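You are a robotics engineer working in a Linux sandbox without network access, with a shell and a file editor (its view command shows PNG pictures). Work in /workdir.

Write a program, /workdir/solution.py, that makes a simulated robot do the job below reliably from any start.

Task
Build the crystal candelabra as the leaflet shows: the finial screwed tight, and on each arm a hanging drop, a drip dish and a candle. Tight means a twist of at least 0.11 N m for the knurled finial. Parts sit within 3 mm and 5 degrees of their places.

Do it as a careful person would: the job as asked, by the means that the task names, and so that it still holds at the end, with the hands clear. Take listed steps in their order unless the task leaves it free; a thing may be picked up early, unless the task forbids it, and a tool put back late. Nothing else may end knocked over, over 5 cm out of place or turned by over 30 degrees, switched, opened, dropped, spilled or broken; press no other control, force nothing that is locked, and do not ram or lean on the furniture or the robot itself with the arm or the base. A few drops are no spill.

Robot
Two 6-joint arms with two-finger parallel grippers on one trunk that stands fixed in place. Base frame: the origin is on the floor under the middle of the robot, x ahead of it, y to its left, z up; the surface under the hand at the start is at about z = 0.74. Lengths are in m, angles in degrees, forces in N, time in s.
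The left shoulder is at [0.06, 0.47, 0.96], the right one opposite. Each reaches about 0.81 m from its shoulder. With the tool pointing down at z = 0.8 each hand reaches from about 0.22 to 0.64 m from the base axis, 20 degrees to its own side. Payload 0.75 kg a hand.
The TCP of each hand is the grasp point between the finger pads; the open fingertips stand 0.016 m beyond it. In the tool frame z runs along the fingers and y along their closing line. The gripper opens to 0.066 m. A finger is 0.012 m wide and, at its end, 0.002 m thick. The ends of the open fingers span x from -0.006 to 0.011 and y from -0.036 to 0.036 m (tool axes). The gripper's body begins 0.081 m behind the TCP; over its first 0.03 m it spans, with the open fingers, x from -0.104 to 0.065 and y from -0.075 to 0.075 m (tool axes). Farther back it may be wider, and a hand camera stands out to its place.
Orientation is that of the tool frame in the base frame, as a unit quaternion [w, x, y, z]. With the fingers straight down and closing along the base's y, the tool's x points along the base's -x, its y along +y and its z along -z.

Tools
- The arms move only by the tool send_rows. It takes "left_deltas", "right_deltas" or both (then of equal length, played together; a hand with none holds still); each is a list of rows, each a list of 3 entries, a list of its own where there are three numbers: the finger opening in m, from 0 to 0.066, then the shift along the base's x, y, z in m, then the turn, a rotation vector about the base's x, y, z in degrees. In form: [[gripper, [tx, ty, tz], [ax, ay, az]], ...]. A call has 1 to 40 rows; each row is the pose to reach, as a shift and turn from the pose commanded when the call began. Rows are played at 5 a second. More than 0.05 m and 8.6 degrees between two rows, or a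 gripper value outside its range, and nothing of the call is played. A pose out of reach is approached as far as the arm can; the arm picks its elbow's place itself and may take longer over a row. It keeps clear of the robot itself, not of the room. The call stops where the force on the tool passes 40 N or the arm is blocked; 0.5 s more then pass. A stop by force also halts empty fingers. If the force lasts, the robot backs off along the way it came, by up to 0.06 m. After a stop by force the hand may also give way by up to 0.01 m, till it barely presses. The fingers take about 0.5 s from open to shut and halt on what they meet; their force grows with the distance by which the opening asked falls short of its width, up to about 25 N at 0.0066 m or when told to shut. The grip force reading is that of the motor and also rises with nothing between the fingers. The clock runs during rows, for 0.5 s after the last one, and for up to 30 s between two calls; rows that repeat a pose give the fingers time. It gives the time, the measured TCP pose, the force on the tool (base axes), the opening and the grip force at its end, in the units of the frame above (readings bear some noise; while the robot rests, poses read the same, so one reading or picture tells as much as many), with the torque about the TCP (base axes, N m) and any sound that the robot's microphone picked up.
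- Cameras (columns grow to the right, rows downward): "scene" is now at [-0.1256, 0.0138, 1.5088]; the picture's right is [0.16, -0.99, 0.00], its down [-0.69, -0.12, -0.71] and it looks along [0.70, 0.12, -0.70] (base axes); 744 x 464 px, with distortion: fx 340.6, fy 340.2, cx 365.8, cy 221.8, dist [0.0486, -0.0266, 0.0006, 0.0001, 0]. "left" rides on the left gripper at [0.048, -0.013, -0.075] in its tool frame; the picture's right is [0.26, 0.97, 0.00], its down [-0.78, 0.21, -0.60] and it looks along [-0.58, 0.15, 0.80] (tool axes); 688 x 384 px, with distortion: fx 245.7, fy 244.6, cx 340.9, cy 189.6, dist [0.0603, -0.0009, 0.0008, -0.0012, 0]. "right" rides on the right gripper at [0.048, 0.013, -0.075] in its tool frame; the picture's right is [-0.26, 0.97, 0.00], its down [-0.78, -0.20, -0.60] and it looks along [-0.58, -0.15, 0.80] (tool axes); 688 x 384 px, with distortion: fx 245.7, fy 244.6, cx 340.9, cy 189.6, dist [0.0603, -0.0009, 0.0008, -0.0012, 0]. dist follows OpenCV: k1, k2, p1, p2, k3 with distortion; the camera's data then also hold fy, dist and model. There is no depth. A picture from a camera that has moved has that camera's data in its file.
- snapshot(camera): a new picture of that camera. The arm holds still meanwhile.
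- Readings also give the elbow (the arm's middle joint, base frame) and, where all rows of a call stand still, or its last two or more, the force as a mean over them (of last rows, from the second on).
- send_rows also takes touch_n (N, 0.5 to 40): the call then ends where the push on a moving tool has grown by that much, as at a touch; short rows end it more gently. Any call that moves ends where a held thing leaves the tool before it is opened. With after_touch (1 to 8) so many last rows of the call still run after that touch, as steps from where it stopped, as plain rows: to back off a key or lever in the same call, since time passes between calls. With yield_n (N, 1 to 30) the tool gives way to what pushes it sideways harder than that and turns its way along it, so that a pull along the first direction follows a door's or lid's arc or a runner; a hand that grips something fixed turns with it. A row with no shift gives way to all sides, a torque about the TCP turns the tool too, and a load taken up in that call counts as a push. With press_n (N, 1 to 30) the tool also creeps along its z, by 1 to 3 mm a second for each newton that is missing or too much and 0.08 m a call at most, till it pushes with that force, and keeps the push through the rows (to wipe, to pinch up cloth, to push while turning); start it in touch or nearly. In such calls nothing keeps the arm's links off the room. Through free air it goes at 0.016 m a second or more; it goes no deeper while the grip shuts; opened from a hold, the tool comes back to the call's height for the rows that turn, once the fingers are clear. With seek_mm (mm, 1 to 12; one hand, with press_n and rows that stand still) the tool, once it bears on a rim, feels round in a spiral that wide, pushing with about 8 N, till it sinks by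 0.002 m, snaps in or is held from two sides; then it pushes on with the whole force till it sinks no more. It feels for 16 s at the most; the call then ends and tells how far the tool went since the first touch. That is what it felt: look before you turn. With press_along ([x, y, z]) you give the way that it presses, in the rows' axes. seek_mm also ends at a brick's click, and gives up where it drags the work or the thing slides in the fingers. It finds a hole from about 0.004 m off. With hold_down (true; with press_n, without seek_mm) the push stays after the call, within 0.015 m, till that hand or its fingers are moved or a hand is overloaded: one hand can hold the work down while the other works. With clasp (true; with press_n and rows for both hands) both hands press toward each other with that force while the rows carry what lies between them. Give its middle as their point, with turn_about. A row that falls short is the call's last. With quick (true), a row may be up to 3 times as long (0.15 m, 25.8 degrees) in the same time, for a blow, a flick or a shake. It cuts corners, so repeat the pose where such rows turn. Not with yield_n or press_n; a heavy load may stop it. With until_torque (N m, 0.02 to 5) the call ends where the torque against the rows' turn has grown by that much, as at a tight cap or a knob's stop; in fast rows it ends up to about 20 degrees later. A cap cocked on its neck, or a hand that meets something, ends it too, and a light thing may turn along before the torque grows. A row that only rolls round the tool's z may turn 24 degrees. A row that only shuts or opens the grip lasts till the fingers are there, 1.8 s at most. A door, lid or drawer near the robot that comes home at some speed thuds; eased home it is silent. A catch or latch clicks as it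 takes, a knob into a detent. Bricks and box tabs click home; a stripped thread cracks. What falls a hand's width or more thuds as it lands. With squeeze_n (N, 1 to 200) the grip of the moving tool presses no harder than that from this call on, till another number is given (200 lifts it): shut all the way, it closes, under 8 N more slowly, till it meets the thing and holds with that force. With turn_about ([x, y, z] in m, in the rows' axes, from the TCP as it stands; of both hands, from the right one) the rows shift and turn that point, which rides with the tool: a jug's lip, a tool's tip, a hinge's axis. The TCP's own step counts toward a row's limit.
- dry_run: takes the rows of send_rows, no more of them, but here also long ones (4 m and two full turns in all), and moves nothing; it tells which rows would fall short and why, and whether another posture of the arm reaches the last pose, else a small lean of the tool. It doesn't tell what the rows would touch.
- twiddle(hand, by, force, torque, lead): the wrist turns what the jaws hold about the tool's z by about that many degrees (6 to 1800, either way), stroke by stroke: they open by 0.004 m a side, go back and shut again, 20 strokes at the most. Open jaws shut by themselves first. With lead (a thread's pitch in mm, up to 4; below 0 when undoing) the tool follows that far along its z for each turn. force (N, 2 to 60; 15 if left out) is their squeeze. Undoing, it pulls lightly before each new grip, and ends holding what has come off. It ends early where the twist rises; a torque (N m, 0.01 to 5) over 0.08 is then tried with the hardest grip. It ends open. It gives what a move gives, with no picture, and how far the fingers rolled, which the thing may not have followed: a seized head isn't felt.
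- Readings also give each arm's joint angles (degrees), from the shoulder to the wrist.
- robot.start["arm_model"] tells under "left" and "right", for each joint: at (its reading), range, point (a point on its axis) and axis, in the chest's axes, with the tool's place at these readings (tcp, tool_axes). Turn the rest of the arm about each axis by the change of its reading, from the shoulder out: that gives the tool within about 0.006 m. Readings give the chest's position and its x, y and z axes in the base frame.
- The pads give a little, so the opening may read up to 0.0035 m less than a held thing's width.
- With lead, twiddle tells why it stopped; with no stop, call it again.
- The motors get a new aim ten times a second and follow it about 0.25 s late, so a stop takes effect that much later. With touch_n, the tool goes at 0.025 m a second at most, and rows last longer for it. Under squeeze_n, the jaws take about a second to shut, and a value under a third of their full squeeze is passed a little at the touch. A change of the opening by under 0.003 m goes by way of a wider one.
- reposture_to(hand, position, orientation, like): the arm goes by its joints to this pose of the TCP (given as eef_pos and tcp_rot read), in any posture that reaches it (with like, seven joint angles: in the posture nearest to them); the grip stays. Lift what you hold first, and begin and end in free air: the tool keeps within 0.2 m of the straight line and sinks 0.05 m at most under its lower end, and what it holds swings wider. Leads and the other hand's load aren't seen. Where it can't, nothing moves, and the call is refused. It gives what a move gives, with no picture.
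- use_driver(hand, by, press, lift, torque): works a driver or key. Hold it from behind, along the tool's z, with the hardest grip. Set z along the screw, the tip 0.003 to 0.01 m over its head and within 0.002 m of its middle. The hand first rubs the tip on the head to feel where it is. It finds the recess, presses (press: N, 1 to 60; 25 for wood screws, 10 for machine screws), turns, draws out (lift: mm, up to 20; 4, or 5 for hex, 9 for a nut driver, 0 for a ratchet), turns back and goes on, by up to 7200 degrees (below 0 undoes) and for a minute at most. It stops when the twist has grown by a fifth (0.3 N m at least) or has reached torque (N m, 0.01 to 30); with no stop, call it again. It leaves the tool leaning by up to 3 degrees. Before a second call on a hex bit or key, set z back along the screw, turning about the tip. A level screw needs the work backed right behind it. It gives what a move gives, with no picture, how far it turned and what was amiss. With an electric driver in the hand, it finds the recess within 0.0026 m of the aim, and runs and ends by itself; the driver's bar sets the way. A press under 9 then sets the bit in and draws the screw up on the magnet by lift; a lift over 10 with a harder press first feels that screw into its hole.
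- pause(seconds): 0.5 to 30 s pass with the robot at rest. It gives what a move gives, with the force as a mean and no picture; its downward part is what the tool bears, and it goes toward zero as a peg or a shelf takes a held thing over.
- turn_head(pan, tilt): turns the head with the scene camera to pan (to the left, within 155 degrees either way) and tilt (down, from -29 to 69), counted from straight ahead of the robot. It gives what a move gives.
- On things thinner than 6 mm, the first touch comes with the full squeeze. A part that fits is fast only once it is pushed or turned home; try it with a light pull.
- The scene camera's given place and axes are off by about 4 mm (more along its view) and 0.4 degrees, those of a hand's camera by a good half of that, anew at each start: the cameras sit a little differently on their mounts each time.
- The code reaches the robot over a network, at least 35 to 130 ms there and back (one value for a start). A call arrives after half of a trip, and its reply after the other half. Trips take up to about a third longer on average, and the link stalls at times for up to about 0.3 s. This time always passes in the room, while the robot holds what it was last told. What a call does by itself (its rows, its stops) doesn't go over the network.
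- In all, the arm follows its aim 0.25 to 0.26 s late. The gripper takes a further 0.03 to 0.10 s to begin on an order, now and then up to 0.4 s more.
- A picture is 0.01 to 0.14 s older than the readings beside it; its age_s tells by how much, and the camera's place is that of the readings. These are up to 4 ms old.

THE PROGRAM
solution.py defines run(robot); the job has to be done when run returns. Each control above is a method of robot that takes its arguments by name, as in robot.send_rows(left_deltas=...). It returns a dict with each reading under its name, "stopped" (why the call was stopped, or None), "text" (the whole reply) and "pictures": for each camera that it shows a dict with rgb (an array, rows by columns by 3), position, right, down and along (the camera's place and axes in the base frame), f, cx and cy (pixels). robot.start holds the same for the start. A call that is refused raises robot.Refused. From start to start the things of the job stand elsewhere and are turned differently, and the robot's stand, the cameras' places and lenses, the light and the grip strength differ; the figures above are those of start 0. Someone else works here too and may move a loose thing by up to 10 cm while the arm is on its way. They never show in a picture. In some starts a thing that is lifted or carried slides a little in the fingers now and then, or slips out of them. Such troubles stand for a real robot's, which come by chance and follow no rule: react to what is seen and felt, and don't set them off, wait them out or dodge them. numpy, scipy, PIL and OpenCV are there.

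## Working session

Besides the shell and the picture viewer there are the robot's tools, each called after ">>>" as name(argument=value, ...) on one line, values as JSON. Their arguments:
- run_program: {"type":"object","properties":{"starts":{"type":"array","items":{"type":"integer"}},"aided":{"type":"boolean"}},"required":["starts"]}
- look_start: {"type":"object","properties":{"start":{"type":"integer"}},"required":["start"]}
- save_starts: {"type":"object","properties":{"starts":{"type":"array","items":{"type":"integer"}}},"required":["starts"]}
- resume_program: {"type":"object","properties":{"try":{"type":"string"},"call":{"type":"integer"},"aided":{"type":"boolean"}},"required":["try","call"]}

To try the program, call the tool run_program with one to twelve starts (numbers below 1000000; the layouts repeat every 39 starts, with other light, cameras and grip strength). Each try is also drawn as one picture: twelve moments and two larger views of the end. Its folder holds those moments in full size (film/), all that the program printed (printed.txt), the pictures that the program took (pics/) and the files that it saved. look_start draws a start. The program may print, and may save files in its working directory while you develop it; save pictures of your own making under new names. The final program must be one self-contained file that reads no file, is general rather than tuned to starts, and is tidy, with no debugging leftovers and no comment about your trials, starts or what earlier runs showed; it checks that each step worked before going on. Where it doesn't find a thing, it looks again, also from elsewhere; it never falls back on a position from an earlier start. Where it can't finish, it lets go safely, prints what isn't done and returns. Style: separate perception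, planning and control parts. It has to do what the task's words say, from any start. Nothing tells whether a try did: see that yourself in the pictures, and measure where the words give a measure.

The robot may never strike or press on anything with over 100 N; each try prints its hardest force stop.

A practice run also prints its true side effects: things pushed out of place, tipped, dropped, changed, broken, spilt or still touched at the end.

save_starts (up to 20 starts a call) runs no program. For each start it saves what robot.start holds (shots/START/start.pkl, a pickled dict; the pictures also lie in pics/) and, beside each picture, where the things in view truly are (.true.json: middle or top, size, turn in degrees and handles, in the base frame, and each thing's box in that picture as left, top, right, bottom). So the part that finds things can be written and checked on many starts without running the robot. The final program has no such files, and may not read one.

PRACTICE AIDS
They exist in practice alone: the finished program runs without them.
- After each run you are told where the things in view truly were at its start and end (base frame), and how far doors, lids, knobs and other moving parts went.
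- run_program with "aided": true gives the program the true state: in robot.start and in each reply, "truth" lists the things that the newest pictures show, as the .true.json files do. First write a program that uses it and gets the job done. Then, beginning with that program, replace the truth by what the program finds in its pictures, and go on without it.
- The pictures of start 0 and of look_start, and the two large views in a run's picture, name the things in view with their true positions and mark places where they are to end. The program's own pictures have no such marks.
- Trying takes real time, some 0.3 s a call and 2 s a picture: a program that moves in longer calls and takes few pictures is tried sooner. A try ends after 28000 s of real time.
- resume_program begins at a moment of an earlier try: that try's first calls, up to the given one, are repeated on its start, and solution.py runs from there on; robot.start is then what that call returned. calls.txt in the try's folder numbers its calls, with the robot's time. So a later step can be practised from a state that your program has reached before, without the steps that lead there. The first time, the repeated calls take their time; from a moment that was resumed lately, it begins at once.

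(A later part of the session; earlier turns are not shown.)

```bash
cd /workdir; wc -l src/*
```

```text
    17 src/00_head.py
   157 src/10_geometry.py
   334 src/20_models.py
   296 src/30_pictures.py
   294 src/32_world.py
   202 src/40_finding.py
   468 src/50_planning.py
   185 src/60_control.py
   428 src/70_skills.py
   123 src/80_job.py
  2504 total
```

```bash
cd /workdir; cat src/80_job.py
```

```text
# ======================================================================================================================
# The job
# ======================================================================================================================


class Job:
    """The leaflet's steps in their order. After a setback the same step starts again from what is then seen."""
    TRIES = 8

    def __init__(self, robot):
        self.skills = Skills(robot)
        self.world, self.planner = self.skills.world, self.skills.planner
        self.seats, self.passes, self.tight = {}, 0, False

    @property
    def stand(self):
        return self.world.all(STAND)[0]

    def persist(self, action, done):
        """Repeats an action till it is done; gives up after too many setbacks in a row."""
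        setbacks = 0
        while not done():
            try:
                self.take_stock()
                action()
            except Setback as setback:
                print(f"Trying again, as {setback}.")
                setbacks += 1
                for hand in self.skills.hands.values():
                    hand.troubles += 1
                if setbacks == self.TRIES:
                    raise

    def take_stock(self):
        """Notices parts that have left a hand, and looks for lost ones."""
        for hand in self.skills.hands.values():
            if self.skills.load(hand) is not None and hand.limb.opening < hand.width - 0.002:
                self.skills.check_load(hand)
        if self.stand.misses:
            self.skills.find_stand_again(self.stand)
        for body in self.world.all(*PARTS):
            if body.parent is None and body.misses > 1:
                self.skills.forget(body)
        if self.skills.lost_at:
            self.skills.hunt([])

    def holder(self):
        return next((hand for hand in self.skills.hands.values() if self.skills.load(hand) is not None), None)

    def bring_stand_near(self):
        """Slides the stand to where the hands reach all round it, once the way there is clear."""
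        goal = self.planner.stand_goal(self.stand)

        def action():
            obstacles = self.planner.in_the_way(self.stand, goal)
            if self.holder() is not None:
                self.skills.set_down(self.holder(), np.linspace(self.stand.frame[:3, 3], goal[:3, 3], 4))
            elif obstacles:
                self.skills.take(obstacles[:1], [])
            else:
                self.skills.slide_stand(self.stand, goal)
        self.persist(action, lambda: goal is None or length((goal - self.stand.frame)[:2, 3]) < 0.015)

    def mount_next(self, kind):
        """One move toward filling a seat: take a part, hand it over, or put it in."""
        seats, hand = [seat for seat in self.seats[kind] if seat.part is None], self.holder()
        if hand is None:
            loose = [body for body in self.world.all(kind) if body.parent is None]
            if not loose:
                self.skills.hunt([])
                raise Setback(f"no loose {kind.name} was in sight")
            self.skills.take(loose, seats)
            self.passes = 0
            return
        body, solids = self.skills.load(hand), self.planner.solids(hand.limb)
        grasp = replace(hand.grasp, frame=inverse(body.local), cost=0)
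        choices = [self.planner.placings(hand.limb, kind, [grasp], [seat], solids)[0] for seat in seats]
        choices = sorted([choice for choice in choices if np.isfinite(choice.cost)], key=lambda choice: choice.cost)
        direct = choices[0].cost + 1.5 * hand.troubles if choices and hand.troubles < 4 else np.inf
        if direct > HANDOVER_COST + 1 and hand.troubles < 5 and self.passes < 3:
            worth = self.planner.worth(kind, seats, solids, int(self.passes < 2))[self.planner.other(hand.limb)]
            plan = self.planner.handover(hand.limb, body, worth) if direct > HANDOVER_COST + worth.min() else None
            if plan is not None and direct > HANDOVER_COST + plan[0].cost - 1:
                self.skills.pass_on(hand, *plan)
                self.passes += 1
                return
        if np.isfinite(direct):
            self.skills.put(hand, choices)
        else:
            self.skills.set_down(hand, self.stand.frame[None, :3, 3], seats)
            raise Setback(f"the {kind.name} had to be set down")

    def mount(self, kind):
        if kind not in self.seats:
            if kind is ARM:
                self.seats[kind] = [Seat(kind, self.stand, socket) for socket in SOCKETS]
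            else:
                bases = [self.stand] if kind in (COLUMN, FINIAL) else [seat.part for seat in self.seats[ARM]]
                self.seats[kind] = [Seat(kind, base, SEATS[kind]) for base in bases]
        self.persist(lambda: self.mount_next(kind), lambda: all(seat.part is not None for seat in self.seats[kind]))

    def tighten(self):
        """Screws the finial down; it is tight once a hard twist has stopped the hand and it sits on the column."""
        def action():
            self.mount(FINIAL)
            self.skills.screw(self.seats[FINIAL][0].part)
            self.tight = True
        self.persist(action, lambda: self.tight)

    def prepare(self):
        self.skills.hunt([self.skills.wake()])

    def build(self):
        self.prepare()
        self.bring_stand_near()
        for kind in PARTS:
            self.tighten() if kind is FINIAL else self.mount(kind)


def run(robot):
    Job(robot).build()
```

```bash
cd /workdir; cat src/70_skills.py
```

```text
# ======================================================================================================================
# Skills: looking, taking, passing on and putting
# ======================================================================================================================

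LOOSE = spread_of([3, 3, 1], [2, 2, 4])  # how far a loose thing may have shifted unnoticed
SLIP = [2.5, 0.3, 2.5], [0.7, 6, 3]  # and a held thing in the fingers
HEADROOM = 0.13  # the height of parts that have not been found yet
RELIEF = 6.5  # N of the stand's weight that a hand takes while it slides it
TORQUE = 0.17  # N m, for a finial that needs 0.11
HOVER = 0.004  # the gap from which a part starts to feel for its opening
STRIDES = {COLUMN: 0.12, ARM: 0.007, DROP: 0.012, DISH: 0.03, CANDLE: 0.011}  # how far a part goes in between two looks
PUSHES = {COLUMN: 3, ARM: 3, DROP: 0.5, DISH: 2.5, CANDLE: 7}  # N, to seat it


def parked(side):
    outward = -handedness(side)
    return joints_for(side, pose((0.26, 0.48 * outward, 1.1), about(Z, 10 * outward) @ about(Y, 170)))[0]


def spiral(way, radii):
    """Offsets that circle round a direction at these radii, nine to a turn."""
    return np.asarray(radii)[:, None] * turns_about(2, 40 * np.arange(len(radii)))[:, :, 0] @ aligning(Z, way).T


class Skills:
    """Each skill looks, plans and moves, checks its result, and raises a Setback if that is not as it should be."""

    def __init__(self, robot):
        self.rig = Rig(robot)
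        self.world, self.hands, self.room = self.rig.world, self.rig.hands, Room()
        self.planner = Planner(self.world, self.room)
        self.lost_at = []

    def other(self, hand):
        return self.hands[self.planner.other(hand.limb).side]

    def load(self, hand):
        return self.planner.held_by(hand.limb)

    # Moving

    def go(self, hand, joints, opening=None):
        """Goes to a posture on a free way; the empty fingers may change their opening meanwhile."""
        path = self.planner.route(hand.limb, joints, max(hand.limb.opening, opening or 0))
        if path is None:
            raise Setback(f"the {hand.side} arm finds no free way")
        hand.opening = hand.opening if opening is None else opening
        hand.follow(path)

    def park(self, hand):
        if np.abs(hand.limb.joints - parked(hand.side)).max() > 4:
            self.go(hand, parked(hand.side))

    def go_first(self, moves):
        """Makes the first of the moves, each (hand, tool frame, opening), that has a free way; returns its index."""
        for index, (hand, tool, opening) in enumerate(moves):
            if self.load(self.other(hand)) is None:
                self.park(self.other(hand))
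            joints = hand.limb.joints_for(tool)[0]
            if self.planner.route(hand.limb, joints, max(hand.limb.opening, opening or 0)) is not None:
                self.go(hand, joints, opening)
                return index
        raise Setback("no arm finds a free way there")

    def back_off(self, hand, tool):
        """A short straight retreat, as far as the arm gets."""
        try:
            hand.slide(tool, 0.014, free=False)
        except Setback:
            hand.rest()

    # Looking

    def look(self, hand, *loose):
        """A picture from the hand's camera; held things and the named loose ones may have shifted."""
        slacks = {body: LOOSE for body in loose}
        slacks.update({body: self.world.slip(body, body.parent, *SLIP) for body in self.world.bodies
                       if isinstance(body.parent, Limb)})
        self.last_picture = self.rig.picture(hand.side)
        return self.world.observe(self.last_picture, slacks)

    def overview(self):
        for hand in self.hands.values():
            self.park(hand)
        picture = self.rig.picture("scene")
        self.world.observe(picture)
        return picture

    def inspect(self, point, distance, count, sights, *loose):
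        """Pictures of a point from directions that are not among the earlier sights."""
        pictures = []
        for hand in sorted(self.hands.values(), key=lambda hand: length(shoulder(hand.side) - point)):
            while len(pictures) < count and self.load(hand) is None:
                self.park(self.other(hand))
                joints = self.planner.viewpoint(hand.limb, point, distance, sights)
                if joints is None or self.planner.route(hand.limb, joints, WIDE_OPEN) is None:
                    break
                self.go(hand, joints, WIDE_OPEN)
                self.look(hand, *loose)
                pictures.append(self.last_picture)
                sights.append(unit(point - self.world.cameras[hand.side].frame[:3, 3]))
        return pictures

    def wake(self):
        """Lifts the arms out of the head camera's view, and finds the boards and the stand."""
        for side, hand in self.hands.items():
            self.world.observe_fingers(Picture(side, self.rig.robot.start["pictures"][side], self.world.postures()))
        for side, hand in self.hands.items():
            hand.follow([np.clip(hand.limb.joints - [0, 25, 0, 0, 0, 0], JOINT_LOW, JOINT_HIGH)], free=False)
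            hand.jump(parked(side))
            self.room.cover(hand.limb.spheres(hand.limb.joints, WIDE_OPEN)[0])
        self.rig.call("turn_head", pan=7, tilt=45)
        picture = self.rig.picture("scene")
        view = self.world.view(picture)
        boards = find_boards(view)
        if not boards:
            raise Setback("the two boards are not to be seen")
        for kind, frame in boards:
            self.world.add(kind, frame, spread_of([8, 8, 0.3], [0.1, 0.1, 2]))
        stand = self.world.add(STAND, find_stand(view), spread_of([8, 8, 0.3], [0.1, 0.1, 5]))
        stand.local = stand.local @ pose(turn=about(Z, socket_turn([view], stand)[0]))
        self.world.observe(picture)
        self.cover()
        return picture

    def cover(self):
        for body in self.world.bodies:
            self.room.cover(apply(body.frame, body.kind.mesh.vertices * ((2.5, 2.5, 1) if body.kind is STAND else 1)))

    def survey(self):
        """Pictures that cover the boards and the table beside them."""
        pictures = []
        for board, outward in zip(self.world.all(ARM_BOARD) + self.world.all(CANDLE_BOARD), (Y, -Y)):
            middle, sights = board.frame[:3, 3] + 0.03 * Z, []
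            for offset in (0.1 * outward - 0.05 * X, 0.1 * outward + 0.07 * X, 0.05 * X - 0.04 * outward, -0.07 * X):
                pictures += self.inspect(middle + offset, 0.31, 1, sights)
        return pictures

    def hunt(self, pictures):
        """Looks for missing parts: where they were lost, then all over, then wherever their colour shows."""
        missing = lambda: any(self.world.missing(kind) for kind in PARTS)
        self.room.floor, visited = TABLE + HEADROOM, []
        try:
            pictures = pictures or [self.overview()]
            for point in self.lost_at:
                pictures += self.inspect(np.r_[point[:2], TABLE + 0.03], 0.28, 3, [])
            if self.lost_at:
                Search(self.world, pictures).run(0.62)
            if missing():
                pictures += self.survey()
            for enough in (0.62, 0.6, 0.58, 0.56, 0.53, 0.5):
                search = Search(self.world, pictures[:1] + pictures[1:][-14:])
                search.run(enough)
                if not missing():
                    break
                spots = [spot for spot in search.unexplained() if sum(length(spot - old) < 0.05 for old in visited) < 2]
                if spots:
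                    visited.append(min(spots, key=lambda spot: sum(length(spot - old) < 0.05 for old in visited)))
                    pictures += self.inspect(np.r_[visited[-1][:2], TABLE + 0.03], 0.24, 3, [])
        finally:
            self.room.floor, self.lost_at = TABLE, []
            self.cover()

    def lose(self, body, why):
        self.forget(body)
        raise Setback(f"the {body.kind.name} {why}")

    def forget(self, body):
        """A part is gone from its place; the stand is kept, as it is never far."""
        if body.kind is not STAND:
            self.lost_at.append(body.middle)
            self.world.remove(body)

    # Taking

    def close_in(self, hand, body, choice):
        """From the standoff, brings the fingers round the body as it is seen from there, and shuts them."""
        relative = inverse(body.frame) @ choice.tool
        try:
            for back, tolerance in ((0.022, 0.003), (0, 0.0012)):
                if body not in self.look(hand, body) and body.misses and body.parent is None:
                    self.lose(body, "is no longer where it was")
                if length((body.frame @ relative - choice.tool)[:3, 3]) > 0.012 or abs(choice.tool[2, 2] - (body.frame @ relative)[2, 2]) > 0.15:
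                    raise Setback(f"the {body.kind.name} does not lie as expected")
                hand.slide(backed(body.frame @ relative, back), 0.012)
                hand.settle(backed(body.frame @ relative, back), tolerance)
            hand.grip(0)
            if not -0.006 < hand.limb.opening - choice.grasp.width < 0.003:
                raise Setback(f"the fingers missed the {body.kind.name}")
        except Setback:
            if body in self.world.bodies:
                self.planner.failures.append((body.kind, choice.tool))
            self.let_go(hand, choice.grasp.opening)
            raise
        hand.grasp, hand.width, hand.troubles = choice.grasp, hand.limb.opening, 0

    def let_go(self, hand, opening):
        hand.rest()
        hand.grip(opening)
        self.back_off(hand, backed(hand.limb.frame, 0.05))

    def take(self, bodies, seats):
        """Picks up one of the loose parts, in a way that suits one of the seats."""
        options = self.planner.best_picks(bodies, seats)[:8]
        choice, body = options[self.go_first([(self.hands[choice.limb.side], backed(choice.tool, STANDOFF), choice.grasp.opening)
                                              for choice, _ in options])]
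        hand = self.hands[choice.limb.side]
        self.close_in(hand, body, choice)
        self.world.grip(hand.limb, body, choice.grasp)
        hand.slide(shifted(hand.limb.frame, LIFT * Z), free=False)
        self.check_load(hand)
        return hand

    def check_load(self, hand):
        """Makes sure that the hand still holds its part, and sees how; returns whether the part was made out."""
        body = self.load(hand)
        seen = hand.limb.opening > min(0.004, hand.width - 0.002) and body in self.look(hand)
        if hand.limb.opening < 0.004:
            self.lose(body, "has left the fingers")
        return seen

    def pass_on(self, giver, choice, tool):
        """Holds the part out at this tool frame, and lets the other hand take it."""
        taker, body = self.other(giver), self.load(giver)
        relative = inverse(tool @ body.local) @ choice.tool
        self.go_first([(giver, tool, None)])
        self.check_load(giver)
        choice.tool = body.frame @ relative
        self.go_first([(taker, backed(choice.tool, STANDOFF), choice.grasp.opening)])
        self.close_in(taker, body, choice)
        self.world.grip(taker.limb, body, choice.grasp)
        self.let_go(giver, min(giver.width + 0.018, WIDE_OPEN))
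        self.check_load(taker)
        self.park(giver)

    # Putting

    def set_down(self, hand, shun, seats=()):
        """Puts the held part on a free spot."""
        body = self.load(hand)
        tools = self.planner.resting_places(hand.limb, body, shun, seats)
        tool = tools[self.go_first([(hand, shifted(tool, 0.04 * Z), None) for tool in tools])]
        hand.slide(tool)
        self.release(hand, body, None)
        self.look(hand, body)

    def release(self, hand, body, parent):
        self.world.attach(body, parent)
        self.world.loosen(body, spread_of(1, 1.5))
        self.let_go(hand, min(hand.width + 0.018, WIDE_OPEN))

    def put(self, hand, choices):
        """Brings the held part onto the first of the seats that has a free way, and lets go of it."""
        body = self.load(hand)
        placings = [Placing(body, choice) for choice in choices]
        placing = placings[self.go_first([(hand, placing.tool(short_of(body.kind, WAITING)), None) for placing in placings])]
        try:
            self.watch(hand, placing)
            self.enter(hand, placing)
            if body.kind is FINIAL:
                self.start_thread(hand, placing)
            else:
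                self.insert(hand, placing)
        except Setback:
            placing.seat.penalty += 0.5
            if self.load(hand) is not None:
                self.withdraw(hand, placing)
            raise
        self.release(hand, body, placing.seat.base)
        self.confirm(hand, body, placing.seat)

    def watch(self, hand, placing):
        """A look at the held part and its seat; returns whether the part was made out."""
        seen = self.check_load(hand)
        if placing.seat.base.root.misses > 1:
            raise Setback("the stand is no longer where it was")
        return seen

    def withdraw(self, hand, placing):
        """Takes the held part back along its way in."""
        kind = placing.body.kind
        if kind is DROP:
            self.back_off(hand, shifted(hand.limb.frame, (WAYS_IN[kind][0, 2] - placing.offset[2]) * Z))
        self.back_off(hand, shifted(hand.limb.frame, -placing.way * max(placing.depth + WAITING, 0)))

    def enter(self, hand, placing):
        """Sets the part's leading end on its opening with a light push, and circles until it has slipped in."""
        kind, drift = placing.body.kind, np.zeros(3)
        for attempt in range(5):
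            if attempt:
                hand.slide(shifted(hand.limb.frame, -placing.way * (placing.depth + HOVER)), free=False)
            hand.slide(placing.tool(short_of(kind, HOVER)), free=not attempt)
            self.watch(hand, placing)
            if length(placing.aside) > 0.002:
                hand.slide(placing.tool(short_of(kind, HOVER)))
            descent = [placing.tool(short_of(kind, gap)) for gap in np.linspace(HOVER, 0, 4)[1:]]
            radii = np.r_[0, np.linspace(0.6, 2.8 + 0.4 * attempt, 31), 1.5, 0] * MM
            tools = descent + list(shifted(descent[-1], spiral(placing.way, radii) - drift))
            hand.press(tools, placing.tip, np.outer(np.r_[0, 0, 0, np.linspace(1.5, 2.5, 32), 3, 3.5], placing.way))
            self.watch(hand, placing)
            if placing.depth > 0.0016 and length(placing.aside) < 0.003:
                return
            drift = np.clip(drift + 0.6 * placing.aside, -0.003, 0.003)
        raise Setback(f"the {kind.name} does not find its opening")

    def insert(self, hand, placing):
        """Works the part in stride by stride, circling a little so that it does not jam, and pushes it onto its seat."""
        kind, stalls = placing.body.kind, 0
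        full = length(np.subtract(*WAYS_IN[kind]))
        while placing.depth < full - 0.002:
            start = placing.depth
            goal = full if full - start < 1.3 * STRIDES[kind] else start + STRIDES[kind]
            depths = np.linspace(start, goal, 10 + int((goal - start) / 0.006) + 9 * stalls)
            tools = np.array([placing.tool(short_of(kind, -depth)) for depth in depths])
            radii = (1.2 + 0.6 * stalls) * MM * np.minimum(np.arange(len(depths))[::-1] / 2, 1)
            forces = np.linspace(1.5, PUSHES[kind] if goal == full else 2, len(depths)) + stalls
            hand.press(shifted(tools, spiral(placing.way, radii)), placing.tip, np.outer(forces, placing.way))
            self.watch(hand, placing)
            stalls += placing.depth < start + 0.3 * (goal - start)
            if stalls > 2 or length(placing.aside) > 0.005:
                raise Setback(f"the {kind.name} sticks on its way in")
        if kind is DROP:
            tools = [placing.tool(share * WAYS_IN[kind][1]) for share in np.linspace(1, 0, 7)]
            hand.press(tools, placing.tip, np.outer(np.linspace(0, 1, 7) ** 3, -Z))

    def start_thread(self, hand, placing):
        """Turns the finial on the rod back and then forward, with a light push, so that its thread takes."""
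        hand.slide(placing.tool(np.zeros(3)), free=False)
        back, forth = (self.planner.swing(hand.limb, placing.seat.frame, way) for way in (1, -1))
        tools = np.concatenate([back, back[::-2], forth[::2]])
        hand.press(tools, placing.tip, np.tile(1.5 * placing.way, (len(tools), 1)))

    def screw(self, finial):
        """Runs the finial down with a light grip, stroke by stroke, and tightens it with a hard one."""
        options = self.planner.screwings(finial)
        choice = options[self.go_first([(self.hands[choice.limb.side], backed(choice.tool, 0.05), 0.045) for choice in options])]
        hand, down = self.hands[choice.limb.side], False
        self.look(hand, finial)
        hand.slide(backed(choice.tool, 0.015))
        self.look(hand, finial)
        hand.slide(choice.tool)
        half = self.planner.roll_range(hand.limb, [finial])
        try:
            for _ in range(int(THREAD / PITCH * 1.6 * 180 / half) + 4):
                stopped = self.stroke(hand, finial, half, down)
                if down and stopped:
                    return
                down = stopped
            raise Setback("the finial does not get tight")
        finally:
            self.let_go(hand, 0.045)

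    def stroke(self, hand, finial, half, hard):
        """Rolls the open hand back, grips the finial and turns it on; returns whether its twist stopped the hand."""
        place = finial.parent.frame @ pose(finial.local[2, 3] * Z)
        joints = hand.limb.joints_for(place @ SCREWING.frame)[0]
        hand.follow([np.r_[joints[:5], -half * handedness(hand.side)]])
        hand.settle(pose(apply(place, SCREWING.frame[:3, 3]), aligning(hand.limb.frame[:3, 2], -place[:3, 2])
                         @ hand.limb.frame[:3, :3]), 0.0012, 0.007 * Z, Z)
        hand.grip(0, squeeze_n=200 if hard else 7)
        gripped, start = hand.limb.opening > SCREWING.width - 0.005, hand.limb.joints[5]
        stopped = hand.roll(min(2 * half, 78), 2, until_torque=TORQUE) if hard else hand.roll(2 * half, until_torque=0.07)
        height = finial.local[2, 3] - PITCH * abs(hand.limb.joints[5] - start) / 360
        finial.local = pose(max(height, SEATS[FINIAL][2, 3] - THREAD) * Z)
        hand.rest()
        hand.grip(0.045, squeeze_n=200)
        if not gripped:
            raise Setback("the fingers missed the finial")
        return stopped is not None

    def confirm(self, hand, body, seat):
        """Looks whether the part sits where it belongs; if so the seat is filled."""
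        if body not in self.look(hand, body) or not self.seated(body, seat):
            self.inspect(body.middle, 0.2, 2, [], body)
        if not self.seated(body, seat):
            self.world.attach(body, None)
            raise Setback(f"the {body.kind.name} does not sit right")
        seat.part = body

    @staticmethod
    def seated(body, seat):
        return (not body.misses and length((body.frame - seat.frame)[:3, 3]) < 0.003
                and angle_between(body.frame[:3, 2], seat.frame[:3, 2]) < 5)

    def slide_stand(self, stand, goal):
        """Draws the stand over the table by its stem."""
        options = self.planner.stand_holds(stand, goal)[:8]
        choice = options[self.go_first([(self.hands[choice.limb.side], backed(choice.tool, STANDOFF), choice.grasp.opening)
                                        for choice in options])]
        hand = self.hands[choice.limb.side]
        self.close_in(hand, stand, choice)
        held, pull = hand.limb.frame, 0.5 * DRAG
        stem = apply(inverse(held), apply(stand.frame @ choice.grasp.frame, PAD))
        try:
            for _ in range(16):
                here = apply(hand.limb.frame, stem)
                rest = (goal[:3, 3] - here) * [1, 1, 0]
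                step = unit(rest) * min(length(rest), 0.02)
                if length(rest) < 0.007 or pull > 1.4 * DRAG or hand.limb.opening < hand.width - 0.004:
                    break
                if hand.haul(shifted(held, (here + step - apply(held, stem)) * [1, 1, 0]), pull * unit(rest) + RELIEF * Z):
                    break
                pull += 5 * np.clip(0.8 - (apply(hand.limb.frame, stem) - here) @ step / (step @ step), -0.6, 1)
        finally:
            hand.rest()
            stand.local = pose(np.r_[apply(hand.limb.frame, stem)[:2], stand.local[2, 3]], stand.local[:3, :3])
            self.world.loosen(stand, spread_of([6, 6, 0.01], [0.01, 0.01, 10]))
            self.let_go(hand, choice.grasp.opening)
            self.find_turn(stand, self.overview())

    def find_turn(self, stand, picture):
        view = self.world.view(picture)
        arms = [body for body in self.world.all(ARM) if body.parent is stand]
        stand.local = stand.local @ pose(turn=about(Z, arms_turn(view, stand, arms) if arms else socket_turn([view], stand)[0]))
        self.world.loosen(stand, spread_of([2, 2, 0.01], [0.01, 0.01, 4]))
        self.world.observe(picture)
        self.cover()

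    def find_stand_again(self, stand):
        """The stand has been moved: finds it roughly so that the arms can get clear, and then well."""
        for picture in (lambda: self.rig.picture("scene"), self.overview):
            picture = picture()
            view = self.world.view(picture, [body for body in self.world.bodies if body.root is stand])
            stand.local = pose(find_stand(view)[:3, 3], stand.local[:3, :3])
            self.world.loosen(stand, spread_of([8, 8, 0.01], [0.01, 0.01, 1]))
            self.find_turn(stand, picture)
```

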